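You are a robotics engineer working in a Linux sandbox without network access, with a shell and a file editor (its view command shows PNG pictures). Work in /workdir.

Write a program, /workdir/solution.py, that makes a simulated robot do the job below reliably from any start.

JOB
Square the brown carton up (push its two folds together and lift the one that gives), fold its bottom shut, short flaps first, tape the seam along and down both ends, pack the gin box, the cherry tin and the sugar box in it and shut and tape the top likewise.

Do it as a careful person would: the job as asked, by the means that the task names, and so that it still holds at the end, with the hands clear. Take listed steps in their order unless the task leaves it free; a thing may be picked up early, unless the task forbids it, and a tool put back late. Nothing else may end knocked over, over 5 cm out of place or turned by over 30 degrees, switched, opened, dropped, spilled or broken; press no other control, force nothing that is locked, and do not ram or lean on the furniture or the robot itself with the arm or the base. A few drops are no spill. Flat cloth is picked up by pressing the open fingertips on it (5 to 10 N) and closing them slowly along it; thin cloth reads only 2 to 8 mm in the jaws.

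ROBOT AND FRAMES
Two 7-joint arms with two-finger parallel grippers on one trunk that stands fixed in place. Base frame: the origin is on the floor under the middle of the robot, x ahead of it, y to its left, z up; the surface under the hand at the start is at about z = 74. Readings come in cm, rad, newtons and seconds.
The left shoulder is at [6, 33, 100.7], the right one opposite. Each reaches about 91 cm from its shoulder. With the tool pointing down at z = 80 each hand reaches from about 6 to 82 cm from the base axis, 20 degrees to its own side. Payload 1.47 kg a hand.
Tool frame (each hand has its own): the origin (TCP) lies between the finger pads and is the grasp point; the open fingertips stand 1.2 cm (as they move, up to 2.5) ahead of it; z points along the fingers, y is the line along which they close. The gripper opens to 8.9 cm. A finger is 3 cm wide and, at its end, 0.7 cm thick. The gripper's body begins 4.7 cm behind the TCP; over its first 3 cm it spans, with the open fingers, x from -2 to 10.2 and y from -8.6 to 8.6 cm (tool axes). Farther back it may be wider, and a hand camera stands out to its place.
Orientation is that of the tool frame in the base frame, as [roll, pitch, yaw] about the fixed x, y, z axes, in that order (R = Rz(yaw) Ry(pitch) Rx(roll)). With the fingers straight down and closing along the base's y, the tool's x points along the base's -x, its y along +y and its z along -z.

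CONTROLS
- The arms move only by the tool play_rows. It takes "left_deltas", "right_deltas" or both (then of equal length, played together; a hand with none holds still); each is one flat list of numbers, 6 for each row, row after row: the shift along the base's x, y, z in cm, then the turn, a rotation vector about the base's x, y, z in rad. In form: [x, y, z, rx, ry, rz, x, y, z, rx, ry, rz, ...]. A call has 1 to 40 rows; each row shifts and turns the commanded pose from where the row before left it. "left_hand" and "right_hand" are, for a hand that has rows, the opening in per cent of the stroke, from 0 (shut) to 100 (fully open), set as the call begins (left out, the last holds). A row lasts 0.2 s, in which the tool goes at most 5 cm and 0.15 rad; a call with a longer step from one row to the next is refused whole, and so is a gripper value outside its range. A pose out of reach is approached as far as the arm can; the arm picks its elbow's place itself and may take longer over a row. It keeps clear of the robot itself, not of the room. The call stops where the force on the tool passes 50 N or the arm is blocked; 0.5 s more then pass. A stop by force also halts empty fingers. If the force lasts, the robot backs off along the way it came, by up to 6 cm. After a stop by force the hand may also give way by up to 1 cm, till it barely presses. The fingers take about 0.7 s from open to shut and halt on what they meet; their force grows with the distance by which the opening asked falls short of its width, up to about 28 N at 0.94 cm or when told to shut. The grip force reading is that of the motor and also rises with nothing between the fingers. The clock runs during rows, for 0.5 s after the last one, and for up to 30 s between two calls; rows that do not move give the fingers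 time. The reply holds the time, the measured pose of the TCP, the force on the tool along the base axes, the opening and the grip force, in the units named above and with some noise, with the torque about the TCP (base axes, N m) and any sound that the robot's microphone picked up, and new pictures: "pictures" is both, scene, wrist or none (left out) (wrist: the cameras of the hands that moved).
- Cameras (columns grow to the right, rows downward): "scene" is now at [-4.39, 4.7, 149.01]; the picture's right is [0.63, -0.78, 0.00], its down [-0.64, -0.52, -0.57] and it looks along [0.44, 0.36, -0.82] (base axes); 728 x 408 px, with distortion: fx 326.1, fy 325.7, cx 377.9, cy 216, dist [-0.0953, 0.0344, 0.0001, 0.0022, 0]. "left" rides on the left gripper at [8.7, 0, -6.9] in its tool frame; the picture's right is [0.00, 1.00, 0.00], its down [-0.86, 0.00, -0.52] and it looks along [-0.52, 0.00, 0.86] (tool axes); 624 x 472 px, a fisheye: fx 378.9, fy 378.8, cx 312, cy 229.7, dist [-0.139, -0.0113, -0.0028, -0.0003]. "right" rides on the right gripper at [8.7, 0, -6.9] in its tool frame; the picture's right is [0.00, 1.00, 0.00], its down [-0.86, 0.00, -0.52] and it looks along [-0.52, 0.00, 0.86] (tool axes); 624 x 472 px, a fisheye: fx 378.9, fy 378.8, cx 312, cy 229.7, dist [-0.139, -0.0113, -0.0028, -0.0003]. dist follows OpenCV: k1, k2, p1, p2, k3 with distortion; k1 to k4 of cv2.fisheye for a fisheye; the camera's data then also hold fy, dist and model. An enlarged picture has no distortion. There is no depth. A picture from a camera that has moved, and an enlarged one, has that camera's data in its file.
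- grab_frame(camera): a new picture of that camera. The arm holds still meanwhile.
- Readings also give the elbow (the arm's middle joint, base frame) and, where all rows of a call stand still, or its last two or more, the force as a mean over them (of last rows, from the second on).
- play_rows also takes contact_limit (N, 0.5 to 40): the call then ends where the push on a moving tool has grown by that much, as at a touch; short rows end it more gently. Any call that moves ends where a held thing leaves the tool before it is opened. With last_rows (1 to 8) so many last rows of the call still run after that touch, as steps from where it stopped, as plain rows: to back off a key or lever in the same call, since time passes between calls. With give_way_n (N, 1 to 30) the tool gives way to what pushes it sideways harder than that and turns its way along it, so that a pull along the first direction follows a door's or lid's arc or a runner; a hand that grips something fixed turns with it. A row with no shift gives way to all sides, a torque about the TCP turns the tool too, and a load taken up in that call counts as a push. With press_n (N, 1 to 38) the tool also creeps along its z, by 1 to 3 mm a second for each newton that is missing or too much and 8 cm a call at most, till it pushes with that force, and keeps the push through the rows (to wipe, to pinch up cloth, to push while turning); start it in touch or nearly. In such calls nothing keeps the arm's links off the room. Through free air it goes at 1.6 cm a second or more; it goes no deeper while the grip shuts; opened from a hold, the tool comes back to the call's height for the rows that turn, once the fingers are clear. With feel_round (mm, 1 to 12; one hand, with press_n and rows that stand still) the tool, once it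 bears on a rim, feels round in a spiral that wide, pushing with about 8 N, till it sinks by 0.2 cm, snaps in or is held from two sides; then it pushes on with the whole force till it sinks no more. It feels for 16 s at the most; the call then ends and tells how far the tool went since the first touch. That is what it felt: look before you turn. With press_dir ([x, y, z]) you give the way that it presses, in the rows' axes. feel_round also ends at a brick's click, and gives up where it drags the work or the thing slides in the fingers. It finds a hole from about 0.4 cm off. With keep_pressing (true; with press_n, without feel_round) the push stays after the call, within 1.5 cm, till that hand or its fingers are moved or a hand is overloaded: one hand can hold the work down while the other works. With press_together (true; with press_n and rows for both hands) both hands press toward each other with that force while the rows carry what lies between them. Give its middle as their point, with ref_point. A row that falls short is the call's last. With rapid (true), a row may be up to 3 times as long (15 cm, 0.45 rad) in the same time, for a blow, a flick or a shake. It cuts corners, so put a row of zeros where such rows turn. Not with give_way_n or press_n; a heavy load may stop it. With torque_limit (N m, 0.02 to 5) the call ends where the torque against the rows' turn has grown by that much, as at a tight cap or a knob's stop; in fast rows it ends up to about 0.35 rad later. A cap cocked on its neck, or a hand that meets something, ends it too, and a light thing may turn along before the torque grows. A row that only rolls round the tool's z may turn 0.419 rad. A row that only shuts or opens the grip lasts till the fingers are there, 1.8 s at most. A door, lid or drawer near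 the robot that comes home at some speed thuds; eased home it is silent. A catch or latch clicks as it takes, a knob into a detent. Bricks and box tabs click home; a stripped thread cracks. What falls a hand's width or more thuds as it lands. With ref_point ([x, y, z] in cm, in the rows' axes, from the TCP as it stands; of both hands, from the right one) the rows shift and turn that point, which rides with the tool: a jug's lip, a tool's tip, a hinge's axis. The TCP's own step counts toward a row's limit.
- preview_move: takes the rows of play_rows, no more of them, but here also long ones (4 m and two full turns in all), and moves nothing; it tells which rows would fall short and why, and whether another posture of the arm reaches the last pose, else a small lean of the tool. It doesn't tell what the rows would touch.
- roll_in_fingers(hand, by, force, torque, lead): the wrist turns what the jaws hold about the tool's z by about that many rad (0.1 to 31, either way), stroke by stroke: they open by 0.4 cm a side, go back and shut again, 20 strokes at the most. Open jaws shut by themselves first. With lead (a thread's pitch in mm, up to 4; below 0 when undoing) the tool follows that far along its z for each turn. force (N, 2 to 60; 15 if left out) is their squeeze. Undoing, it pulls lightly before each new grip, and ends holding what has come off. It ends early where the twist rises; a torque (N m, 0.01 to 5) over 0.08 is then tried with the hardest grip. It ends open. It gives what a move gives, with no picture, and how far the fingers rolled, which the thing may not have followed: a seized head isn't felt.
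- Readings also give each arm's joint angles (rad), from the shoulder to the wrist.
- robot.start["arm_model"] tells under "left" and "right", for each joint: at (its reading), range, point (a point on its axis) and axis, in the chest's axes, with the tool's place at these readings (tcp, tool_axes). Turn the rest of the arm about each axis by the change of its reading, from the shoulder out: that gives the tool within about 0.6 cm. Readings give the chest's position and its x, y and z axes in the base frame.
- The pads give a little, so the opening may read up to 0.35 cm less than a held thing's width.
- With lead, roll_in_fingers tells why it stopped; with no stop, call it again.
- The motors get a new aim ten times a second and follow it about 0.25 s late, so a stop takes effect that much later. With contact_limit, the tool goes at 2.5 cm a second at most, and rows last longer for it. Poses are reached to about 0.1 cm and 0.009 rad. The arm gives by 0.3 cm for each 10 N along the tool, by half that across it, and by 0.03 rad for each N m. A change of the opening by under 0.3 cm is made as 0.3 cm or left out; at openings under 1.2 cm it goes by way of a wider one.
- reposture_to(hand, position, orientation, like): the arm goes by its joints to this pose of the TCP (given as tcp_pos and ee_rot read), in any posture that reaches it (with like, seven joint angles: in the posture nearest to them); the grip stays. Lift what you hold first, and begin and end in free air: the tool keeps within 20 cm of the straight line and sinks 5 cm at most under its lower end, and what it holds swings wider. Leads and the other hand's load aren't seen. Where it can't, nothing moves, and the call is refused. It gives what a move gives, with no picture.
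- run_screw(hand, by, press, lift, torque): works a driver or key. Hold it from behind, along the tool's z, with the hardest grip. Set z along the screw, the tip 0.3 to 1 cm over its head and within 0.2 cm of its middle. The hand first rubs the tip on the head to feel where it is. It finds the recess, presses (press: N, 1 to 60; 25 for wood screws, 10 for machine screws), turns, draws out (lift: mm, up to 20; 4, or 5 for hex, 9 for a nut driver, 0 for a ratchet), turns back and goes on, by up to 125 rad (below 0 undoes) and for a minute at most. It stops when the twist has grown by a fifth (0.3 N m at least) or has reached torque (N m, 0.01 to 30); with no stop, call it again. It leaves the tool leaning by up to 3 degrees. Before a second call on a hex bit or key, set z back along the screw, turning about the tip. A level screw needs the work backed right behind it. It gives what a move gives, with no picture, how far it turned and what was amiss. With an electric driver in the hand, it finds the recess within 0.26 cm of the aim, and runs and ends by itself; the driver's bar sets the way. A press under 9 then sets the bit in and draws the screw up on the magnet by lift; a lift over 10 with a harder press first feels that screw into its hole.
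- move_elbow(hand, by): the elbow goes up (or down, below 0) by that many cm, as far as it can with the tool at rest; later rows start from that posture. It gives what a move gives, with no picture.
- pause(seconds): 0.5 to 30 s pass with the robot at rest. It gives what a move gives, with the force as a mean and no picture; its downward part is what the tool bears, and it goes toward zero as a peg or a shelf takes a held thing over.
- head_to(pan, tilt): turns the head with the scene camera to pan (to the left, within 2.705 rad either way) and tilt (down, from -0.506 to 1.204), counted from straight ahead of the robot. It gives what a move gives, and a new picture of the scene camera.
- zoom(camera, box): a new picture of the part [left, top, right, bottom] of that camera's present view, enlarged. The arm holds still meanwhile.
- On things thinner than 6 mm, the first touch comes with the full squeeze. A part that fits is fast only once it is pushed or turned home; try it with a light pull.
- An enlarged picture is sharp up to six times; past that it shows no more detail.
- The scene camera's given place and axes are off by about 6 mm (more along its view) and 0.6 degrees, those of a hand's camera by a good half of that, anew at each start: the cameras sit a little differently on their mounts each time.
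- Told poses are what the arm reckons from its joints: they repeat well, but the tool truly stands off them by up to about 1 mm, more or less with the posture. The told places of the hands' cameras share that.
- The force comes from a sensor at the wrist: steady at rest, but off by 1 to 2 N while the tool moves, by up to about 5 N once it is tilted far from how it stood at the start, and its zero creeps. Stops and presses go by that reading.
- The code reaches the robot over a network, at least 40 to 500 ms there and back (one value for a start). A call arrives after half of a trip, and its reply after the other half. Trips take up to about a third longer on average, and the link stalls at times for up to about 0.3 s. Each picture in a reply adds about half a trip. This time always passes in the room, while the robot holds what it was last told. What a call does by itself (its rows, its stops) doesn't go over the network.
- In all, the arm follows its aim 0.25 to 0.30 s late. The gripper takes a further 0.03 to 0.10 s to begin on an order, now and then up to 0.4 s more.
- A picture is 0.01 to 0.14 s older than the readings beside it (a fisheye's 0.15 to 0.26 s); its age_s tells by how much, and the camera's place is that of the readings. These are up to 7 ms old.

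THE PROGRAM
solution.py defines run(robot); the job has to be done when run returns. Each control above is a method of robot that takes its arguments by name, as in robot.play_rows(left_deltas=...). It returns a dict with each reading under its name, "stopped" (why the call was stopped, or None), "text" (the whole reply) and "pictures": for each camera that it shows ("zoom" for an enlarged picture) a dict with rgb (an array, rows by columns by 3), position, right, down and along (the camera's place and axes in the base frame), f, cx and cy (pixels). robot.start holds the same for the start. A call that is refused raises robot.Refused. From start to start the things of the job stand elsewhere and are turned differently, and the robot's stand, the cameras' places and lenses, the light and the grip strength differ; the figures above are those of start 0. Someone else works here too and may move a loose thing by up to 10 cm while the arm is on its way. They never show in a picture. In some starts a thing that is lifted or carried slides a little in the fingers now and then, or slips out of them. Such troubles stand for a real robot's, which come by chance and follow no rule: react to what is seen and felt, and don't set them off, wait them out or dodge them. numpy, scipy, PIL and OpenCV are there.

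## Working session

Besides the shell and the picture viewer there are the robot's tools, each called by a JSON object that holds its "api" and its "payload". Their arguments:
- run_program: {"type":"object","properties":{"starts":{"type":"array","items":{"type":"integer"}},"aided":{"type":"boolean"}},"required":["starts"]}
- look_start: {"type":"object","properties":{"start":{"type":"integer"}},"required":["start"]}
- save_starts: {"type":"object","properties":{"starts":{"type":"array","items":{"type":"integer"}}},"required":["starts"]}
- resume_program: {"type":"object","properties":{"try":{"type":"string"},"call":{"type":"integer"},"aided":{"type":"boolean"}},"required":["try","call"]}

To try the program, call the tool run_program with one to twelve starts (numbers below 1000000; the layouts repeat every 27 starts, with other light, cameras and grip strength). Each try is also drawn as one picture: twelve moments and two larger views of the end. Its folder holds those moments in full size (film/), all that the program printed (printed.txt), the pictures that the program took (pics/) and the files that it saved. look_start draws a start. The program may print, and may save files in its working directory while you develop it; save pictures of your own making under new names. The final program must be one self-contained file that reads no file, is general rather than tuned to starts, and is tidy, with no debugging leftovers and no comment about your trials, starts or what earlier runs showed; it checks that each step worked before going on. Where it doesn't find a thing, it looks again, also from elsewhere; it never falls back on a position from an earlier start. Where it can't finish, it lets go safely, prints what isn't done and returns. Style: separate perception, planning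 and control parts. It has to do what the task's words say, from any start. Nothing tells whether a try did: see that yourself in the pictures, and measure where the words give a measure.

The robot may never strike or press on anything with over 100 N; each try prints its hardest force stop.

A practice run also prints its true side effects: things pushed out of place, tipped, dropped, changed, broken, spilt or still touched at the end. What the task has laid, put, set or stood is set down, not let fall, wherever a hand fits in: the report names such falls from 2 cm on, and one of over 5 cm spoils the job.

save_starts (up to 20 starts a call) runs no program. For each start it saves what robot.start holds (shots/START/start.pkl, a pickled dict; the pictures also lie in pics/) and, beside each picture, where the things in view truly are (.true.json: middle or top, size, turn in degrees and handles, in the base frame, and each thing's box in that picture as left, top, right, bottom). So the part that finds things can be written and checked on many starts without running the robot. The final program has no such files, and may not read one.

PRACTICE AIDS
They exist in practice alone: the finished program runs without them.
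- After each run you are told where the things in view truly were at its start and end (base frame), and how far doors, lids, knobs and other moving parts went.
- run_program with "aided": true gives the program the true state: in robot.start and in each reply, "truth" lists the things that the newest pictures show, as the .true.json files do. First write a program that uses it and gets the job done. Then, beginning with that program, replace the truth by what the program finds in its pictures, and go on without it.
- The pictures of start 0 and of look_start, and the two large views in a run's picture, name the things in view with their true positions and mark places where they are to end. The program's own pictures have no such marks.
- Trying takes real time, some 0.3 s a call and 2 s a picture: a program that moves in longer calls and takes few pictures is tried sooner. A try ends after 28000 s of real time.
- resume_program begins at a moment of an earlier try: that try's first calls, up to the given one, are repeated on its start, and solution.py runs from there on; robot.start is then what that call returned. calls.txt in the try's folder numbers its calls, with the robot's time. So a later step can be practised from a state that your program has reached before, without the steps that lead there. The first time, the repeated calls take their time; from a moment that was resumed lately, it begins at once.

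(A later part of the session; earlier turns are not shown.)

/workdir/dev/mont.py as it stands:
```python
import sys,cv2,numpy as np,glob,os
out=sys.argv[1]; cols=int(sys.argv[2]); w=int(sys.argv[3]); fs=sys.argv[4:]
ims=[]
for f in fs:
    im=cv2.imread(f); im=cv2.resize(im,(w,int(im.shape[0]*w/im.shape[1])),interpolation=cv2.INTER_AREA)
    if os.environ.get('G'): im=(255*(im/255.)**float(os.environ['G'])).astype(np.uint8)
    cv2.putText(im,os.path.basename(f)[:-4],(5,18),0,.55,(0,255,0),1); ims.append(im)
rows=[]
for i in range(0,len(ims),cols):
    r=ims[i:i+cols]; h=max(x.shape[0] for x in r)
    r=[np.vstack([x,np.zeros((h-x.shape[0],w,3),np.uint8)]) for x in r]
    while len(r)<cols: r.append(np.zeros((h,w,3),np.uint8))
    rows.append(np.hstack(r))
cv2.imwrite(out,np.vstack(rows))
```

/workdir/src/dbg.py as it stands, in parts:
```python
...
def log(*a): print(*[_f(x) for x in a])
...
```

{"api": "run_program", "payload": {"starts": [18,1,8,22], "aided": true}}

```text
start 18: the program ran to its end; ended at 897 s after 533 calls; force stops 0; side effects: none; picture: runs/051_start18/film.png
truly, at the start (base frame, cm): brown carton middle [37.8, 24.4, 74.2], turned -92.0 degrees; gin box middle [58.6, 54.4, 75.7], turned 1.0 degrees; brown carton inside top [33.4, 24.6, 82.3], turned -92.0 degrees; cherry tin middle [39.1, 51.5, 76.0], turned -19.0 degrees; sugar box middle [28.7, 46.4, 75.7], turned 6.0 degrees; brown carton left bottom flap middle [29.3, 28.8, 74.8], turned to 0.0 degrees (shut 90.0, open 0.0); brown carton left wall middle [38.0, 28.4, 74.8], turned to 2.0 degrees (shut 90.0, open 0.0); brown carton left top flap middle [46.7, 28.0, 74.8], turned to 0.0 degrees (shut 90.0, open 0.0); brown carton front bottom flap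 middle [28.7, 24.8, 74.2], turned to 0.0 degrees (shut 90.0, open 0.0); brown carton back wall middle [37.2, 8.4, 75.1], turned to 178.0 degrees (shut 90.0, open 0.0); brown carton back top flap middle [46.3, 8.0, 75.1], turned to 0.0 degrees (shut 90.0, open 0.0); brown carton back bottom flap middle [28.0, 8.8, 75.1], turned to 0.0 degrees (shut 90.0, open 0.0); brown carton front top flap middle [46.9, 24.0, 74.2], turned to 0.0 degrees (shut 90.0, open 0.0); red tape gun middle [47.4, -10.4, 76.9], turned -19.0 degrees; leaflet middle [75.3, 16.8, 87.3], turned -89.0 degrees
truly, at the end (base frame, cm): brown carton middle [43.9, 15.4, 79.2], turned 7.0 degrees; gin box middle [45.4, 8.1, 76.4], turned -39.0 degrees; cherry tin middle [52.1, 10.6, 76.7], turned -126.0 degrees; sugar box middle [38.5, 3.5, 76.5], turned 53.0 degrees; red tape gun middle [48.3, -10.0, 76.9], turned -19.0 degrees; brown carton back wall middle [46.3, -0.8, 79.2], turned to 91.2 degrees (shut 90.0, open 0.0); brown carton back top flap middle [45.9, 2.2, 87.1], turned to 47.3 degrees (shut 90.0, open 0.0); brown carton back bottom flap middle [45.8, 3.2, 74.2], turned to 90.0 degrees (shut 90.0, open 0.0); brown carton left top flap middle [37.1, 6.3, 84.1], turned to 87.9 degrees (shut 90.0, open 0.0); brown carton left bottom flap middle [37.1, 6.3, 74.5], turned to 89.7 degrees (shut 90.0, open 0.0); brown carton left wall middle [33.0, 5.7, 79.2], turned to 88.8 degrees (shut 90.0, open 0.0); brown carton right top flap middle [53.2, 8.3, 84.1], turned to 87.9 degrees (shut 90.0, open 0.0); brown carton right bottom flap middle [53.2, 8.3, 74.5], turned to 89.7 degrees (shut 90.0, open 0.0); brown carton front bottom flap middle [44.4, 11.4, 74.2], turned to 90.0 degrees (shut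 90.0, open 0.0); brown carton front top flap middle [44.3, 12.4, 87.0], turned to 47.6 degrees (shut 90.0, open 0.0); brown carton right wall middle [57.2, 8.9, 79.2], turned to 88.8 degrees (shut 90.0, open 0.0)
truly, parts that move: brown carton left bottom flap turns from 90 (shut) to 0 (open) degrees: 0 at the start, 0 to 153.2 on the way, 89.7 at the end; brown carton left wall turns from 90 (shut) to 0 (open) degrees: 2 at the start, 2 to 135 on the way, 88.8 at the end; brown carton left top flap turns from 90 (shut) to 0 (open) degrees: 0 at the start, -0.5 to 124.3 on the way, 87.9 at the end; brown carton front bottom flap turns from 90 (shut) to 0 (open) degrees: 0 at the start, -1.5 to 90.3 on the way, 90 at the end; brown carton back wall turns from 90 (shut) to 0 (open) degrees: 178 at the start, 45 to 178 on the way, 91.2 at the end; brown carton back top flap turns from 90 (shut) to 0 (open) degrees: 0 at the start, -0.8 to 88.2 on the way, 47.3 at the end; brown carton back bottom flap turns from 90 (shut) to 0 (open) degrees: 0 at the start, -1.5 to 90.3 on the way, 90 at the end; brown carton front top flap turns from 90 (shut) to 0 (open) degrees: 0 at the start, 0 to 87.5 on the way, 47.6 at the end
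Beginning a step anew: the strip is not all there.
Beginning a step anew: something is in the way of a hand.
TRUE MOVE 324 gin box [58.6 54.4 75.7] [58.6 49.3 75.7] 1.0 0
TRUE MOVE 345 cherry tin [39.1 51.5 76. ] [37.6 47.4 76. ] -19.0 0
TRUE MOVE 346 cherry tin [37.6 47.4 76. ] [36.9 45.2 76. ] -20.0 0
Beginning a step anew: the cherry tin is not between the fingers.
Beginning a step anew: something is in the way of a hand.
Beginning a step anew: something is in the way of a hand.
Beginning a step anew: something is in the way of a hand.
Beginning a step anew: something is in the way of a hand.
Beginning a step anew: something is in the way of a hand.
FAILED in 18 tape
END after 18 tape call 533 real 1323

start 1: the program ran to its end; ended at 280 s after 131 calls; force stops 0; side effects: kit taper is still touched; picture: runs/051_start1/film.png
truly, at the start (base frame, cm): gin box middle [70.4, 43.6, 75.7], turned -52.0 degrees; brown carton inside top [53.3, 11.3, 82.3], turned -90.0 degrees; cherry tin middle [77.1, 29.9, 76.0], turned -77.0 degrees; sugar box middle [48.4, 37.8, 75.7], turned -109.0 degrees; brown carton back wall middle [57.8, -4.7, 75.1], turned to 178.0 degrees (shut 90.0, open 0.0); brown carton back bottom flap middle [48.6, -4.7, 75.1], turned to 0.0 degrees (shut 90.0, open 0.0); brown carton back top flap middle [66.9, -4.7, 75.1], turned to 0.0 degrees (shut 90.0, open 0.0); brown carton front bottom flap middle [48.6, 11.3, 74.2], turned to 0.0 degrees (shut 90.0, open 0.0); brown carton left wall middle [57.7, 15.3, 74.8], turned to 2.0 degrees (shut 90.0, open 0.0); brown carton left bottom flap middle [49.0, 15.3, 74.8], turned to 0.0 degrees (shut 90.0, open 0.0); brown carton front top flap middle [66.9, 11.3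, 74.2], turned to 0.0 degrees (shut 90.0, open 0.0); brown carton left top flap middle [66.5, 15.3, 74.8], turned to 0.0 degrees (shut 90.0, open 0.0); red tape gun middle [61.9, -24.2, 76.9], turned 0.0 degrees
truly, at the end (base frame, cm): brown carton middle [50.2, -2.3, 87.1], turned 1.0 degrees; gin box middle [70.4, 43.6, 75.7], turned -52.0 degrees; brown carton inside top [50.1, 5.9, 91.6], turned 1.0 degrees; cherry tin middle [77.1, 29.9, 76.0], turned -77.0 degrees; sugar box middle [48.4, 37.8, 75.7], turned -109.0 degrees; red tape gun middle [62.5, -24.3, 120.2], turned 0.0 degrees; brown carton front bottom flap middle [50.2, 0.8, 94.9], turned to 49.5 degrees (shut 90.0, open 0.0); brown carton back bottom flap middle [50.6, 11.0, 94.9], turned to 49.4 degrees (shut 90.0, open 0.0); brown carton left bottom flap middle [42.3, 5.6, 91.7], turned to 91.1 degrees (shut 90.0, open 0.0); brown carton left wall middle [38.2, 5.7, 87.1], turned to 87.6 degrees (shut 90.0, open 0.0); brown carton right bottom flap middle [58.5, 6.2, 91.8], turned to 90.4 degrees (shut 90.0, open 0.0); brown carton back wall middle [50.5, 14.1, 87.1], turned to 92.4 degrees (shut 90.0, open 0.0)
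truly, parts that move: brown carton back wall turns from 90 (shut) to 0 (open) degrees: 178 at the start, 45 to 178 on the way, 92.4 at the end; brown carton back bottom flap turns from 90 (shut) to 0 (open) degrees: 0 at the start, 0 to 90.3 on the way, 49.4 at the end; brown carton back top flap turns from 90 (shut) to 0 (open) degrees: 0 at the start, 0 to 0.8 on the way, 0.7 at the end; brown carton front bottom flap turns from 90 (shut) to 0 (open) degrees: 0 at the start, 0 to 90.3 on the way, 49.5 at the end; brown carton left wall turns from 90 (shut) to 0 (open) degrees: 2 at the start, 2 to 135 on the way, 87.6 at the end; brown carton left bottom flap turns from 90 (shut) to 0 (open) degrees: 0 at the start, 0 to 153.4 on the way, 91.1 at the end; brown carton front top flap turns from 90 (shut) to 0 (open) degrees: 0 at the start, 0 to 0.5 on the way, 0.3 at the end; brown carton left top flap turns from 90 (shut) to 0 (open) degrees: 0 at the start, 0 to 0 on the way, 0 at the end
The posture was refused right [ 1.16  0.05 -0.87  2.04  2.62 -0.37 -2.41] [ 1.09 -0.64 -0.54  2.52  0.57  0.18  1.14]
Beginning a step anew: a move was refused: it found no way there; nothing moved.
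Beginning a step anew: the right arm has no posture for its next move.
Beginning a step anew: the right arm has no posture for its next move.
FAILED in 6 tape
END after 6 tape call 131 real 472

start 8: the program ran to its end; ended at 731 s after 420 calls; force stops 0; side effects: none; picture: runs/051_start8/film.png
truly, at the start (base frame, cm): brown carton middle [60.0, 9.6, 74.2], turned -77.0 degrees; gin box middle [80.4, 40.0, 75.7], turned -167.0 degrees; brown carton inside top [55.7, 8.6, 82.3], turned -77.0 degrees; cherry tin middle [60.0, 41.6, 76.0], turned -78.0 degrees; sugar box middle [55.6, 29.9, 75.7], turned -20.0 degrees; brown carton back bottom flap middle [54.8, -8.1, 75.1], turned to 0.0 degrees (shut 90.0, open 0.0); brown carton back wall middle [63.7, -6.0, 75.1], turned to 178.0 degrees (shut 90.0, open 0.0); brown carton front bottom flap middle [51.1, 7.5, 74.2], turned to 0.0 degrees (shut 90.0, open 0.0); brown carton left bottom flap middle [50.6, 11.5, 74.8], turned to 0.0 degrees (shut 90.0, open 0.0); brown carton left wall middle [59.1, 13.5, 74.8], turned to 2.0 degrees (shut 90.0, open 0.0); brown carton back top flap middle [72.5, -3.9, 75.1], turned to 0.0 degrees (shut 90.0, open 0.0); red tape gun middle [67.2, -24.7, 76.9], turned -9.0 degrees; brown carton front top flap middle [68.9, 11.7, 74.2], turned to 0.0 degrees (shut 90.0, open 0.0); brown carton left top flap middle [67.6, 15.5, 74.8], turned to 0.0 degrees (shut 90.0, open 0.0)
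truly, at the end (base frame, cm): brown carton middle [57.3, -3.9, 79.2], turned 179.0 degrees; gin box middle [58.0, 4.9, 76.4], turned 132.0 degrees; cherry tin middle [60.0, 41.6, 76.0], turned -78.0 degrees; sugar box middle [55.6, 29.9, 75.7], turned -20.0 degrees
truly, parts that move: brown carton back bottom flap turns from 90 (shut) to 0 (open) degrees: 0 at the start, 0 to 90.3 on the way, 90.2 at the end; brown carton back wall turns from 90 (shut) to 0 (open) degrees: 178 at the start, 45 to 178 on the way, 92.4 at the end; brown carton front bottom flap turns from 90 (shut) to 0 (open) degrees: 0 at the start, -0.1 to 90.3 on the way, 90.2 at the end; brown carton left bottom flap turns from 90 (shut) to 0 (open) degrees: 0 at the start, 0 to 148.6 on the way, 89.9 at the end; brown carton left wall turns from 90 (shut) to 0 (open) degrees: 2 at the start, 2 to 135 on the way, 87.6 at the end; brown carton back top flap turns from 90 (shut) to 0 (open) degrees: 0 at the start, -0.2 to 2.3 on the way, 0.1 at the end; brown carton front top flap turns from 90 (shut) to 0 (open) degrees: 0 at the start, -0.9 to 1.5 on the way, 1.5 at the end; brown carton left top flap turns from 90 (shut) to 0 (open) degrees: 0 at the start, 0 to 0.1 on the way, 0.1 at the end
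TRUE MOVE 230 gin box [80.4 40.  75.7] [76.1 38.9 75.7] -167.0 0
TRUE MOVE 232 gin box [76.1 38.9 75.7] [71.8 37.6 75.7] -167.0 0
TRUE MOVE 233 gin box [71.8 37.6 75.7] [67.3 36.4 75.7] -167.0 0
Beginning a step anew: the cherry tin could not be got at.
Beginning a step anew: the cherry tin could not be got at.
Beginning a step anew: the cherry tin could not be got at.
FAILED in 11 pack cherry tin
END after 11 pack cherry tin call 420 real 1092

start 22: the program ran to its end; ended at 689 s after 400 calls; force stops 0; side effects: kit sugar is still touched; picture: runs/051_start22/film.png
truly, at the start (base frame, cm): gin box middle [81.8, 39.1, 75.7], turned 148.0 degrees; brown carton inside top [60.3, 8.8, 82.3], turned -113.0 degrees; cherry tin middle [69.3, 29.3, 76.0], turned -41.0 degrees; sugar box middle [57.8, 37.4, 75.7], turned 75.0 degrees; brown carton back bottom flap middle [49.9, -4.2, 75.1], turned to 0.0 degrees (shut 90.0, open 0.0); brown carton right bottom flap middle [48.7, -8.1, 74.5], turned to -0.0 degrees (shut 90.0, open 0.0); brown carton back wall middle [58.3, -7.7, 75.1], turned to 178.0 degrees (shut 90.0, open 0.0); brown carton front bottom flap middle [56.0, 10.5, 74.2], turned to 0.0 degrees (shut 90.0, open 0.0); brown carton left bottom flap middle [57.9, 14.1, 74.8], turned to 0.0 degrees (shut 90.0, open 0.0); brown carton back top flap middle [66.8, -11.2, 75.1], turned to 0.0 degrees (shut 90.0, open 0.0); brown carton left wall middle [66.0, 10.8, 74.8], turned to 2.0 degrees (shut 90.0, open 0.0); brown carton front top flap middle [72.9, 3.6, 74.2], turned to 0.0 degrees (shut 90.0, open 0.0); brown carton left top flap middle [74.1, 7.4, 74.8], turned to 0.0 degrees (shut 90.0, open 0.0); red tape gun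 middle [72.5, -25.6, 76.9], turned 15.0 degrees
truly, at the end (base frame, cm): brown carton middle [50.6, -6.3, 79.2], turned 176.0 degrees; gin box middle [51.7, 2.6, 76.4], turned 129.0 degrees; brown carton inside top [51.2, 1.9, 74.8], turned 176.0 degrees; cherry tin middle [58.7, 3.3, 76.7], turned -139.0 degrees; sugar box middle [21.6, 32.4, 114.6], turned 165.0 degrees; brown carton right top flap middle [38.8, 2.8, 88.0], turned to 0.0 degrees (shut 90.0, open 0.0)
truly, parts that move: brown carton back bottom flap turns from 90 (shut) to 0 (open) degrees: 0 at the start, 0 to 90.3 on the way, 90.1 at the end; brown carton right bottom flap turns from 90 (shut) to 0 (open) degrees: -0 at the start, -0 to 152 on the way, 89.9 at the end; brown carton back wall turns from 90 (shut) to 0 (open) degrees: 178 at the start, 45 to 178 on the way, 92.1 at the end; brown carton front bottom flap turns from 90 (shut) to 0 (open) degrees: 0 at the start, 0 to 90.3 on the way, 90.2 at the end; brown carton left bottom flap turns from 90 (shut) to 0 (open) degrees: 0 at the start, 0 to 149.1 on the way, 89.9 at the end; brown carton back top flap turns from 90 (shut) to 0 (open) degrees: 0 at the start, 0 to 2.3 on the way, 0.7 at the end; brown carton left wall turns from 90 (shut) to 0 (open) degrees: 2 at the start, 2 to 135 on the way, 87.9 at the end; brown carton front top flap turns from 90 (shut) to 0 (open) degrees: 0 at the start, 0 to 1.4 on the way, 0.8 at the end
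The posture was refused right [ 0.04 -0.15  0.12  2.45  0.94  0.09 -0.99] [ 0.42 -0.48  0.    2.41  1.21  0.42  0.71]
The posture was refused right [ 0.98 -0.91 -0.38  2.62 -0.07  0.43  2.01] [ 0.03 -0.15  0.14  2.45  0.97  0.1  -1.02]
TRUE MOVE 229 cherry tin [69.4 29.3 76. ] [67.  27.1 76. ] -41.0 0
TRUE MOVE 231 cherry tin [67.  27.1 76. ] [64.6 24.9 76. ] -41.0 0
TRUE MOVE 242 cherry tin [64.3 24.9 76. ] [61.5 23.  76. ] -41.0 0
TRUE MOVE 245 cherry tin [61.5 22.9 76. ] [58.6 21.  76. ] -41.0 0
TRUE MOVE 256 gin box [81.8 39.1 75.7] [78.2 36.7 75.7] 147.0 0
TRUE MOVE 259 gin box [78.2 36.7 75.7] [74.4 34.2 75.7] 148.0 0
TRUE MOVE 260 gin box [74.4 34.2 75.7] [70.7 31.7 75.7] 149.0 0
TRUE MOVE 261 gin box [70.7 31.7 75.7] [67.  29.1 75.7] 150.0 0
Beginning a step anew: the carton does not stay in its place.
Beginning a step anew: the carton does not stay in its place.
Beginning a step anew: the carton does not stay in its place.
FAILED in 12 pack sugar box
END after 12 pack sugar box call 400 real 1101
```

```bash
cd /workdir; cat > dev/p.sh <<'EOF'
# p.sh RUNPATTERN [FROM [TO [WIDTH]]]: log of a run, without tracebacks
f=$(ls -dt /workdir/runs/*$1*/ | head -1)log.txt; awk -v a="${2:-0}" -v b="${3:-99}" 'BEGIN{k=-1} /^== /{k=$2} k>=a+0&&k<=b+0' $f | grep -v '^Traceback\|^    \|^$\|^<run_path>\|^During' | cut -c1-${4:-170}
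EOF
for s in 18 1 8 22; do sh dev/p.sh 051_start$s/../051_start$s 1 1 2>/dev/null | head -0; grep -A9 "^push" runs/051_start$s/log.txt | cut -c1-130 | grep -v "#"; grep "^rivals\|^identify" runs/051_start$s/log.txt; done
```

```text
push t 68.0 | l [45.03, 42.21, 77.12] F[-0.7, 28.2, 4.6] w0.0 | r [43.44, 0.4, 76.58] F[-3.1, -29.0, 7.4] w0.0
lift t 72.9 | l [44.67, 34.18, 76.85] F[-0.1, 12.2, 3.9] w0.0 | r [43.59, 4.93, 92.11] F[-0.2, -8.3, 6.5] w0.0
pressed t 75.5 | l [44.68, 34.21, 76.84] F[-0.1, 13.7, 3.2] w0.0 | r [43.64, 5.08, 92.12] F[-3.5, -9.9, 14.5] w0.0
leave t 78.3 | l [44.73, 38.66, 92.61] F[0.3, 0.6, 0.1] w0.0 | r [43.65, 5.43, 92.17] F[0.7, -2.3, 11.8] w0.0
bend t 83.0 | l [44.73, 38.62, 92.57] F[0.3, 0.4, 0.1] w0.0 | r [44.22, 19.18, 87.78] F[-1.1, -4.2, 12.0] w0.0
identify 0 (44.1 20.2 -1.6) [0.93 0.68] [1.   0.82]
identify 0 (44.1 20.2 -1.6) [0.93 0.68] [1.   0.82]
rivals 0.9 0.76 0.88
identify 0 (46.0 12.5 -1.8) [0.93 0.87] [1.   0.97]
rivals 0.91 0.88 0.94
identify 0 (48.4 16.9 0.6) [0.91 0.85] [1.   0.99]
rivals 0.89 0.85 1.01
identify 0 (45.3 16.9 0.6) [0.89 0.8 ] [1.   0.91]
push t 87.3 | l [51.52, 24.23, 76.69] F[-2.3, 26.0, 4.5] w0.0 | r [52.31, -17.71, 76.91] F[-0.1, -25.9, 3.6] w0.0
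lift t 92.7 | l [51.69, 15.99, 76.71] F[-2.4, 9.1, 3.0] w0.0 | r [52.17, -13.21, 92.06] F[-0.7, -6.5, 4.9] w0.0
pressed t 96.8 | l [51.73, 16.01, 76.71] F[-1.6, 9.6, 2.3] w0.0 | r [52.19, -13.14, 92.05] F[-2.4, -8.0, 12.8] w0.0
leave t 100.6 | l [51.31, 20.65, 92.6] F[-0.8, 0.1, 0.0] w0.0 | r [52.21, -12.73, 92.1] F[-0.3, -2.4, 11.3] w0.0
bend t 106.1 | l [51.33, 20.6, 92.63] F[-0.3, 0.0, -0.3] w0.0 | r [52.06, 0.81, 87.72] F[-2.0, -5.5, 13.8] w0.0
identify 0 (51.7 2.3 0.4) [0.97 0.63] [1.   0.84]
identify 0 (51.7 2.3 0.4) [0.97 0.63] [1.   0.84]
rivals 0.96 0.79 0.83
identify 0 (47.2 5.4 -0.9) [0.96 0.8 ] [1.   0.97]
push t 81.7 | l [52.23, 22.53, 76.55] F[-5.9, 23.5, 5.2] w0.0 | r [58.4, -19.12, 76.92] F[2.2, -22.8, 3.3] w0.0
lift t 86.6 | l [53.35, 14.34, 76.37] F[-0.8, 6.2, -1.2] w0.0 | r [57.77, -14.57, 92.1] F[0.4, -5.2, 5.6] w0.0
pressed t 89.9 | l [53.35, 14.36, 76.33] F[-1.4, 7.1, -0.9] w0.0 | r [57.77, -14.5, 92.08] F[-1.7, -6.0, 13.5] w0.0
leave t 93.0 | l [52.47, 19.04, 92.47] F[0.2, 0.9, 0.1] w0.0 | r [57.75, -14.22, 92.1] F[-2.0, -2.6, 13.1] w0.0
bend t 98.0 | l [52.46, 19.03, 92.48] F[-0.1, 0.9, 0.3] w0.0 | r [55.86, -0.79, 87.71] F[-1.4, -5.9, 16.4] w0.0
identify 0 (54.9 0.9 9.6) [0.97 0.62] [1.   0.82]
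identify 0 (54.9 0.9 9.6) [0.97 0.62] [1.   0.82]
rivals 0.98 0.84 0.89
identify 0 (56.0 0.2 0.0) [0.95 0.74] [1.   0.93]
rivals 0.96 0.89 0.93
identify 0 (56.6 3.9 -2.2) [0.91 0.7 ] [1.   0.95]
rivals 0.94 0.74 0.96
identify 0 (56.7 4.5 -0.2) [0.93 0.86] [1.   0.91]
push t 77.5 | l [52.73, 20.64, 76.63] F[1.3, 25.5, 3.3] w0.0 | r [48.12, -21.22, 76.82] F[-4.1, -27.9, 6.5] w0.0
lift t 82.3 | l [51.73, 12.35, 76.44] F[0.4, 8.1, -1.6] w0.0 | r [48.69, -16.81, 92.08] F[0.7, -6.5, 6.9] w0.0
pressed t 84.4 | l [51.71, 12.39, 76.43] F[-0.3, 9.2, -1.4] w0.0 | r [48.71, -16.66, 92.08] F[-2.1, -6.7, 12.9] w0.0
leave t 87.4 | l [52.2, 16.98, 92.53] F[0.1, 0.2, -0.4] w0.0 | r [48.73, -16.46, 92.1] F[0.3, -2.6, 11.1] w0.0
bend t 92.1 | l [52.18, 16.9, 92.54] F[0.0, 0.1, -0.4] w0.0 | r [50.33, -2.74, 87.67] F[-2.8, -5.7, 16.1] w0.0
identify 0 (49.8 -1.2 -6.6) [0.92 0.51] [1.   0.83]
identify 0 (49.8 -1.2 -6.6) [0.92 0.51] [1.   0.83]
rivals 0.94 0.84 0.91
identify 0 (51.8 0.6 -0.1) [0.91 0.74] [1.   0.91]
rivals 0.89 0.8 0.95
identify 0 (52.1 4.3 -1.4) [0.87 0.68] [1.   0.95]
rivals 0.9 0.73 0.95
identify 0 (51.8 4.7 -0.6) [0.88 0.8 ] [1.   0.92]
```

```bash
cd /workdir; sh dev/p.sh 051_start18 6 7 150
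```

```text
== 6 tape call 108 t 190.3
sight tape gun (38.0 -9.0 -18.6) (38.2 -8.8 -18.1) 0.93
weights [ 0.3  0.7 -3.9] [ 0.4  0.7 -4.1]
  slip h [ 0.28  0.03 -0.19] about v -1.9 about w 0.0
choose [6.48]
carton (46.1 7.8 5.5) -> (46.0 6.7 -0.6) 0.95 err 0.41 -0.94 z87.1 yaw -4.5 bB=48 bW=92 fB=48 lB=90 lW=88 rB=89 
held t 234.2 | l [35.53, 6.68, 95.08] F[0.5, 1.0, 11.4] w3.92 | r [57.86, -5.65, 118.53] F[0.3, 0.4, -4.2] w2.18
  #  bB=90 bW=92 fB=90 lB=90 lW=88 rB=90 | ([46.1, -0.6, 87.1], 6.0, 90)
  roll [58.34  6.58 86.98] 7 F [ 3.   0.  -0.4] err [0. 0. 0.]
  roll [58.34  6.58 86.98] 7 F [ 3.5 -0.1 -0.2] err [-0.2  0.   0. ]
  roll [58.34  6.58 86.98] 7 F [ 3.8 -0.3 -0.2] err [-0.32  0.    0.  ]
  roll [58.34  6.58 89.38] 7 F [ 3.7 -0.1 -0.3] err [-0.39  0.    0.  ] heard: rip
  roll [58.34  6.58 91.68] 7 F [ 3.8 -0.1 -0.4] err [-0.49  0.01  0.  ] heard: rip
  roll [58.09  6.58 92.23] 10 F [ 2.41 -0.1   4.28] err [-0.56  0.01  0.  ] heard: rip
  roll [57.74  6.59 92.38] 12 F [3.01 0.2  4.37] err [-0.56  0.01  0.  ]
  roll [55.46  6.61 92.38] 12 F [ 0.81 -0.2   8.97] err [-0.56  0.01 -0.07] heard: rip
  roll [52.46  6.64 92.38] 12 F [ 1.01 -0.3   8.77] err [-0.56  0.01 -0.04] heard: rip
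aside t 260.5 | l [44.72, 13.42, 94.77] F[-1.0, 1.1, 9.0] w0.0 | r [50.93, 7.21, 113.21] F[0.9, 0.5, 4.4] w2.18
  #  bB=90 bW=92 fB=90 lB=90 lW=88 rB=90 | ([46.1, -0.6, 87.1], 6.0, 90)
  slip h [ 0.3  -0.06 -0.18] about v -1.5 about w 0.9
  roll [48.96  6.68 92.38] 20 F [0.53 0.1  7.23] err [-0.56  0.01 -0.02] heard: rip
  roll [43.96  6.73 92.38] 32 F [ 0.76 -0.4   6.07] err [-0.56  0.01  0.02] heard: rip
  roll [38.96  6.79 92.38] 44 F [0.39 0.   5.02] err [-0.56  0.01  0.05] heard: rip, rip
  roll [34.58  6.83 92.38] 50 F [ 0.  -0.5  5.5] err [-0.56  0.01  0.06] heard: rip
  roll [33.58  6.84 92.18] 50 F [-0.9  0.1  0.5] err [-0.56  0.01  0.11]
  roll [33.58  6.84 91.58] 50 F [-4.3 -0.6  6.8] err [-0.56  0.01  0.11]
  roll [33.58  6.84 90.18] 50 F [-11.5  -0.9  19.6] err [-0.56  0.01  0.11]
  roll [33.58  6.84 90.18] 50 F [-7.3 -0.7 15. ] err [-1.11  0.01  0.11]
  roll [33.58  6.84 90.18] 50 F [-0.4  0.1 -0.4] err [-1.33  0.01  0.11]
  roll [33.58  6.84 90.18] 50 F [-3.  -0.4 -0.1] err [-1.04  0.01  0.11]
  roll [33.58  6.84 90.18] 50 F [-2.9 -0.2 -0.2] err [-0.94  0.01  0.11]
  roll [33.58  6.84 90.18] 50 F [-3.6 -0.2 -0.1] err [-0.83  0.01  0.11]
  roll [33.58  6.84 90.18] 50 F [-4.  -0.5 -0. ] err [-0.78  0.01  0.11]
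  roll [33.58  6.84 88.58] 50 F [-4.5 -0.5  0.4] err [-0.76  0.01  0.11]
  roll [33.58  6.84 86.98] 50 F [-3.4 -0.5  0.4] err [-0.77  0.01  0.11]
  roll [33.58  6.84 86.98] 50 F [-4.3 -0.5  0.3] err [-0.7   0.01  0.11]
  slip h [ 0.27  0.12 -0.19] about v -1.5 about w -0.5
  roll [33.58  6.84 87.18] 45 F [-4.91 -1.5   1.42] err [-0.7   0.01  0.11] heard: snap
carton (46.0 6.7 -0.6) -> (46.1 7.5 4.6) 0.9 err 0.53 -0.17 z87.1 yaw -1.3 bB=90 bW=92 fB=90 lB=90 lW=88 rB=90 rW=88 
tape contrast [0.35 0.36 0.36 0.36 0.36 0.37 0.37 0.37 0.37 0.37 0.38 0.38]
tape contrast [-0.01  0.   -0.   -0.  ]
Beginning a step anew: the strip is not all there.
  File "solution.py", line 1722, in tape
  File "solution.py", line 1728, in check_tape
TROUBLE t 291.5 | l [22.99, 31.98, 115.97] F[-0.1, 0.0, -0.4] w0.0 | r [33.17, -7.47, 116.53] F[0.2, 0.4, -4.0] w2.18
  # TROUBLE bB=90 bW=92 fB=90 lB=90 lW=88 rB=90 rW=88 | ([46.2, -0.6, 87.1], 6.0, 90)
  slip h [ 0.69 -0.02 -0.32] about v -1.7 about w -0.7
laid t 306.4 | l [22.99, 31.98, 115.97] F[-0.1, -0.1, -0.2] w2.0 | r [42.31, -10.12, 77.25] F[-0.2, 0.3, 0.7] w2.18
sight tape gun (38.2 -8.8 -18.1) (38.8 -8.7 -18.3) 0.93
STOP stopped in row 1 (right hand): the force on the tool changed by as much as was asked; the commanded pose now lies on the row's line, as far along
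at t 318.1 | l [22.99, 31.98, 115.98] F[-0.3, -0.1, -0.3] w2.0 | r [43.05, -10.07, 81.1] F[0.2, -0.6, 1.0] w5.48
Beginning a step anew: something is in the way of a hand.
  File "solution.py", line 1666, in take_gun
  File "solution.py", line 1200, in ease
TROUBLE t 318.1 | l [22.99, 31.98, 115.98] F[-0.3, -0.1, -0.3] w2.0 | r [43.05, -10.07, 81.1] F[0.2, -0.6, 1.0] w5.48
  # TROUBLE bB=90 bW=92 fB=90 lB=90 lW=88 rB=90 rW=88 | ([46.3, -0.5, 87.1], 6.0, 90)
sight tape gun (38.8 -8.7 -18.3) (38.8 -8.7 -18.2) 0.93
weights [ 0.3  0.4 -3.7] [ 0.2  0.4 -3.6]
  slip h [ 0.26  0.06 -0.01] about v -1.1 about w -0.2
choose [6.46]
carton (46.1 7.5 4.6) -> (46.1 7.3 2.6) 0.93 err 0.33 -0.48 z87.1 yaw -1.6 bB=90 bW=92 fB=90 lB=90 lW=88 
held t 368.3 | l [35.73, 6.66, 95.08] F[-2.3, 1.2, 11.0] w4.03 | r [57.62, -6.18, 118.39] F[0.3, 0.2, -3.6] w2.18
  #  bB=90 bW=92 fB=90 lB=90 lW=88 | ([46.4, -0.6, 87.1], 6.0, 90)
  roll [58.5   7.83 86.98] 7 F [ 3.4 -0.1  0. ] err [0. 0. 0.]
  roll [58.5   7.83 86.98] 7 F [ 3.8 -0.1 -0.5] err [-0.14 -0.01  0.  ]
  roll [58.5   7.83 89.38] 7 F [ 3.9  0.  -0.2] err [-0.22 -0.01  0.  ] heard: rip
  roll [58.5   7.83 91.68] 7 F [ 4.5 -0.1 -0.2] err [-0.28 -0.01  0.  ] heard: rip
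  roll [58.25  7.82 92.23] 10 F [ 3.49 -0.1   2.71] err [-0.25 -0.01  0.  ] heard: rip
  roll [57.9   7.81 92.38] 12 F [3.29 0.2  3.91] err [-0.25 -0.01  0.  ]
  roll [55.62  7.7  92.38] 12 F [ 1.19 -0.1   9.61] err [-0.25 -0.01 -0.08]
  roll [52.62  7.57 92.38] 12 F [ 1.49  0.3  10.41] err [-0.25 -0.01 -0.04] heard: rip
aside t 393.0 | l [44.48, 14.0, 94.75] F[-3.2, 1.4, 8.5] w0.0 | r [51.38, 8.09, 113.13] F[1.5, 0.6, 6.9] w2.18
  #  bB=90 bW=92 fB=90 lB=90 lW=88 | ([46.4, -0.6, 87.1], 6.0, 90)
  slip h [ 0.21 -0.07 -0.06] about v -0.7 about w 0.6
  roll [49.13  7.41 92.38] 20 F [ 0.27 -0.1   8.63] err [-0.25 -0.01  0.03] heard: rip
  roll [49.13  7.41 92.38] 20 F [1.07 0.4  7.13] err [-0.25 -0.01  0.12]
  roll [44.13  7.18 92.38] 32 F [ 0.94 -0.1   5.66] err [-0.25 -0.01  0.16] heard: rip
  roll [39.14  6.96 92.38] 44 F [ 0.71 -0.1   4.99] err [-0.25 -0.01  0.17] heard: rip, rip
  roll [34.76  6.76 92.38] 50 F [ 0.6 -0.1  5.4] err [-0.25 -0.01  0.17] heard: rip
  roll [33.76  6.71 92.18] 50 F [-3.  -0.2  5.5] err [-0.25 -0.01  0.21]
  roll [33.76  6.71 91.58] 50 F [-5.3 -1.2  8.4] err [-0.25 -0.01  0.21]
  roll [33.76  6.71 90.18] 50 F [-10.5  -0.9  18. ] err [-0.33 -0.01  0.21]
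  roll [33.76  6.71 90.18] 50 F [-0.  -0.2  0. ] err [-0.8  -0.04  0.21] heard: rip
  roll [33.76  6.71 90.18] 50 F [-3.9 -0.2  0.4] err [-0.47 -0.02  0.21]
  roll [33.76  6.71 88.58] 50 F [-3.3  0.1  0.4] err [-0.44 -0.02  0.21] heard: rip
  roll [33.76  6.71 88.58] 50 F [-3.7 -0.4  0.4] err [-0.37 -0.02  0.21]
  roll [33.76  6.71 86.98] 50 F [-4.2 -0.1  0.6] err [-0.32 -0.01  0.21] heard: rip
  slip h [ 0.07  0.08 -0.26] about v 1.3 about w -0.8
  roll [33.76  6.71 87.18] 45 F [-2.99 -0.1  -0.01] err [-0.32 -0.01  0.21]
  roll [33.76  6.71 87.18] 42 F [-4.28 -0.4   0.98] err [-0.32 -0.01  0.21] heard: snap
carton (46.1 7.3 2.6) -> (46.4 7.5 5.5) 0.91 err 0.46 -0.14 z87.1 yaw -1.3 bB=90 bW=92 fB=90 lB=90 lW=88 rB=90 rW=88 
tape contrast [0.35 0.36 0.36 0.36 0.37 0.37 0.37 0.37 0.37 0.37 0.38 0.39]
tape contrast [0.3  0.28 0.28 0.28]
== 7 return_gun call 274 t 422.8
  slip h [ 0.08 -0.07 -0.28] about v 0.4 about w -0.1
laid t 435.5 | l [22.98, 31.99, 115.98] F[-0.5, -0.2, -0.9] w0.0 | r [43.08, -10.01, 76.93] F[1.0, -0.6, -0.5] w2.18
sight tape gun (38.8 -8.7 -18.2) (39.1 -8.3 -18.4) 0.93
```

```bash
cd /workdir; for s in 8 22; do sh dev/p.sh 051_start$s 6 6 130 | grep -v "^  #"; done; ls runs/051_start18/pics | grep -v json | tr '\n' ' '
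```

```text
== 6 tape call 109 t 213.8
sight tape gun (58.1 -25.0 -9.1) (57.9 -24.9 -9.4) 0.94
weights [ 0.1  0.2 -3.7] [ 0.2 -0.1 -3.9]
  slip h [ 0.18 -0.02 -0.1 ] about v -0.7 about w 0.5
choose [5.7]
carton (58.5 -0.6 -15.1) -> (58.6 -0.7 -15.6) 0.96 err 0.00 -0.03 z87.1 yaw 1.8 bB=48 bW=92 fB=47 lB=89 lW=88 rW=88 
held t 260.6 | l [48.69, 2.13, 95.08] F[-1.5, 1.7, 10.7] w3.81 | r [64.69, -17.35, 118.45] F[0.3, -0.2, -3.8] w2.21
  roll [70.53 -4.01 86.98] 7 F [ 4.4 -1.2  0.6] err [0. 0. 0.]
  roll [70.53 -4.01 89.38] 7 F [ 3.5 -1.6 -0.6] err [ 0.04 -0.01  0.  ] heard: rip
  roll [70.53 -4.01 91.68] 7 F [ 3.9 -1.4  0.2] err [-0.03  0.01  0.  ] heard: rip
  roll [70.29 -3.95 92.23] 10 F [ 3.31 -0.52  3.08] err [-0.06  0.02  0.  ] heard: rip
  roll [69.95 -3.85 92.38] 12 F [-0.09  0.56  6.37] err [-0.06  0.02  0.  ]
  roll [67.75 -3.24 92.38] 12 F [ 0.71 -0.24  7.67] err [-0.06  0.02 -0.02] heard: rip
  roll [64.86 -2.43 92.38] 12 F [ 0.91 -0.44  7.97] err [-0.06  0.02 -0.03] heard: rip
aside t 289.1 | l [59.17, 6.27, 94.7] F[-3.6, 2.1, 10.5] w0.0 | r [64.09, -1.79, 113.09] F[0.9, -0.2, 4.3] w2.21
  slip h [ 0.19 -0.03 -0.13] about v -0.8 about w 0.4
  roll [61.49 -1.49 92.38] 20 F [ 0.73 -0.4   6.83] err [-0.06  0.02 -0.03] heard: rip
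  roll [56.68 -0.14 92.38] 32 F [ 0.46 -0.29  6.27] err [-0.06  0.02  0.  ] heard: rip
  roll [51.86  1.2  92.38] 44 F [-0.01 -0.07  4.42] err [-0.06  0.02  0.05] heard: rip, rip
  roll [47.64  2.38 92.38] 50 F [ 1.1 -0.5  6.1] err [-0.06  0.02  0.  ] heard: rip
  roll [46.68  2.65 92.18] 50 F [-2.4  0.6  1.5] err [-0.06  0.02  0.11]
  roll [46.68  2.65 91.58] 50 F [-4.4  0.9  5.7] err [-0.06  0.02  0.11]
  roll [46.68  2.65 90.18] 50 F [-2.2  0.7  0.6] err [-0.07  0.02  0.11]
  roll [46.68  2.65 90.18] 50 F [-3.   0.8  0.2] err [ 0.07 -0.02  0.11] heard: rip
  roll [46.68  2.65 90.18] 50 F [-3.8  0.7 -0.1] err [ 0.16 -0.04  0.11]
  roll [46.68  2.65 88.58] 50 F [-3.3  1.   0.5] err [ 0.19 -0.05  0.11] heard: rip
  roll [46.68  2.65 88.58] 50 F [-3.5  1.3 -0.3] err [ 0.26 -0.07  0.11]
  roll [46.68  2.65 86.98] 50 F [-3.8  1.1  0.4] err [ 0.3  -0.08  0.11] heard: rip
  slip h [ 0.18  0.1  -0.12] about v -0.5 about w -1.1
  roll [46.68  2.65 87.18] 45 F [-3.51  1.13 -1.18] err [ 0.32 -0.09  0.11] heard: snap
carton (58.6 -0.7 -15.6) -> (58.8 -0.7 -14.6) 0.96 err 0.08 -0.08 z87.1 yaw 1.4 bB=90 bW=92 fB=90 lB=90 lW=88 rB=90 rW=88 
tape contrast [0.36 0.35 0.35 0.36 0.36 0.36 0.37 0.37 0.37 0.37 0.37 0.39]
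tape contrast [0.34 0.33 0.33 0.34]
== 6 tape call 108 t 200.7
sight tape gun (64.3 -29.7 15.2) (63.9 -29.8 14.8) 0.94
The posture was refused right [ 0.04 -0.15  0.12  2.45  0.94  0.09 -0.99] [ 0.42 -0.48  0.    2.41  1.21  0.42  0.71]
weights [ 0.7 -2.2 -5.5] [ 0.6 -1.2 -4.9]
  slip h [ 0.07 -0.   -0.13] about v -1.0 about w -0.4
choose [5.46]
carton (53.8 3.9 -3.5) -> (53.8 3.4 -6.2) 0.88 err -0.05 -0.62 z87.1 yaw -1.3 bB=48 bW=92 fB=48 lB=89 lW=88 
held t 246.3 | l [43.51, 4.43, 95.05] F[-1.0, 0.3, 11.3] w3.82 | r [63.33, -11.18, 118.53] F[0.1, -1.1, -4.7] w2.2
  roll [66.16  2.09 86.98] 7 F [ 3.6 -0.1  0.5] err [0. 0. 0.]
  roll [66.16  2.09 86.98] 7 F [ 4.4  0.  -0.2] err [-0.11  0.01  0.  ]
  roll [66.16  2.09 89.38] 7 F [ 3.7 -0.4 -0.6] err [-0.1   0.01  0.  ] heard: rip
  roll [66.16  2.09 91.68] 7 F [ 3.9 -0.2 -0.4] err [-0.18  0.02  0.  ] heard: rip
  roll [65.91  2.12 92.23] 10 F [ 2.99 -0.12  3.15] err [-0.24  0.03  0.  ] heard: rip
  roll [65.56  2.16 92.38] 12 F [0.99 0.63 4.78] err [-0.24  0.03  0.  ]
  roll [63.29  2.4  92.38] 12 F [ 0.49 -0.07  7.88] err [-0.24  0.03 -0.06] heard: rip
  roll [60.31  2.73 92.38] 12 F [1.09 0.13 7.68] err [-0.24  0.03 -0.06] heard: rip
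aside t 273.0 | l [53.2, 10.25, 94.73] F[-3.8, 1.0, 10.1] w0.0 | r [59.12, 3.26, 112.95] F[1.1, -1.3, 2.6] w2.2
  slip h [ 0.03 -0.08 -0.21] about v -0.3 about w 0.8
  roll [56.83  3.1  92.38] 20 F [0.57 0.04 6.11] err [-0.24  0.03 -0.07] heard: rip
  roll [51.86  3.64 92.38] 32 F [ 0.44 -0.67  5.88] err [-0.24  0.03 -0.07] heard: rip
  roll [46.89  4.18 92.38] 44 F [-0.39 -0.01  3.13] err [-0.24  0.03 -0.05] heard: rip, rip
  roll [46.89  4.18 92.38] 44 F [-0.69  0.19  4.83] err [-0.24  0.03 -0.2 ]
  roll [42.53  4.66 92.38] 50 F [0.8 0.4 5.4] err [-0.24  0.03 -0.22] heard: rip
  roll [41.54  4.76 92.18] 50 F [-0.   0.  -0.2] err [-0.24  0.03 -0.18]
  roll [41.54  4.76 91.58] 50 F [-2.8  0.1  3.9] err [-0.24  0.03 -0.18]
  roll [41.54  4.76 91.58] 50 F [-3.   0.1  4.1] err [-0.13  0.01 -0.18]
  roll [41.54  4.76 91.58] 50 F [-5.   0.   5.5] err [-0.03  0.   -0.18]
  roll [41.54  4.76 90.18] 50 F [-2.3  0.2  0. ] err [-0.08  0.01 -0.18] heard: rip
  roll [41.54  4.76 90.18] 50 F [-3.9  0.2  0.4] err [ 0.07 -0.01 -0.18]
  roll [41.54  4.76 88.58] 50 F [-4.3  0.3  0.2] err [ 0.1  -0.01 -0.18] heard: rip
  roll [41.54  4.76 86.98] 50 F [-4.1  0.8  0.1] err [ 0.1  -0.01 -0.18] heard: rip
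  slip h [ 0.05  0.03 -0.09] about v -0.5 about w -0.4
  roll [41.54  4.76 87.18] 45 F [-2.79  0.31 -0.25] err [ 0.11 -0.01 -0.18]
  roll [41.54  4.76 87.18] 42 F [-4.48 -0.25  0.21] err [ 0.11 -0.01 -0.18] heard: snap
carton (53.8 3.4 -6.2) -> (54.2 3.9 -2.3) 0.89 err 0.18 -0.13 z87.1 yaw -0.2 bB=90 bW=92 fB=90 lB=90 lW=88 rB=90 rW=88 
tape contrast [0.34 0.34 0.34 0.34 0.35 0.36 0.35 0.36 0.36 0.36 0.36 0.38]
tape contrast [0.38 0.37 0.37 0.37]
000_left.png 000_right.png 000_scene.png 004_scene.png 005_scene.png 006_zoom.png 010_left.png 014_left.png 019_right.png 023_right.png 026_scene.png 027_zoom.png 028_scene.png 029_zoom.png 033_zoom.png 048_zoom.png 049_zoom.png 053_zoom.png 060_scene.png 064_scene.png 066_scene.png 068_scene.png 072_zoom.png 073_zoom.png 082_zoom.png 084_zoom.png 093_zoom.png 099_zoom.png 104_scene.png 109_zoom.png 113_zoom.png 122_zoom.png 126_zoom.png 129_scene.png 138_right.png 153_right.png 156_zoom.png 167_scene.png 188_scene.png 189_right.png 207_right.png 213_zoom.png 214_zoom.png 215_scene.png 221_right.png 233_right.png 236_scene.png 244_right.png 259_right.png 261_zoom.png 268_scene.png 287_scene.png 288_right.png 302_right.png 309_zoom.png 310_zoom.png 313_right.png 323_right.png 324_zoom.png 329_zoom.png 330_zoom.png 338_zoom.png 343_zoom.png 344_zoom.png 352_zoom.png 356_left.png 368_left.png 373_left.png 375_zoom.png 376_left.png 382_left.png 385_left.png 390_scene.png 396_left.png 399_left.png 404_left.png 407_zoom.png 408_left.png 413_left.png 416_left.png 421_left.png 423_zoom.png 424_left.png 428_scene.png 439_left.png 444_left.png 446_zoom.png 447_left.png 451_scene.png 462_left.png 467_left.png 469_zoom.png 470_left.png 476_left.png 479_zoom.png 486_zoom.png 491_zoom.png 495_scene.png 499_zoom.png 503_zoom.png 511_zoom.png 514_zoom.png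 524_scene.png 531_zoom.png 538_scene.png 545_right.png 548_scene.png 557_right.png 560_scene.png 567_right.png 570_scene.png 577_right.png 580_scene.png 
```

```bash
cd /workdir; P=runs/051_start18/pics; python3 dev/mont.py /tmp/a.png 3 1500 $P/156_zoom.png $P/189_right.png $P/207_right.png $P/214_zoom.png $P/302_right.png $P/310_zoom.png
```

```text
(no output)
```

View /tmp/a.png

```text
read_image /tmp/a.png failed: ret.returncode=1, ret.stderr=b'convert: the picture is 4500x2268 pixels; each side may be at most 4096\n'
```

```bash
cd /workdir; P=runs/051_start18/pics; python3 dev/mont.py /tmp/a.png 3 500 $P/156_zoom.png $P/189_right.png $P/207_right.png $P/214_zoom.png $P/302_right.png $P/310_zoom.png
```

```text
(no output)
```

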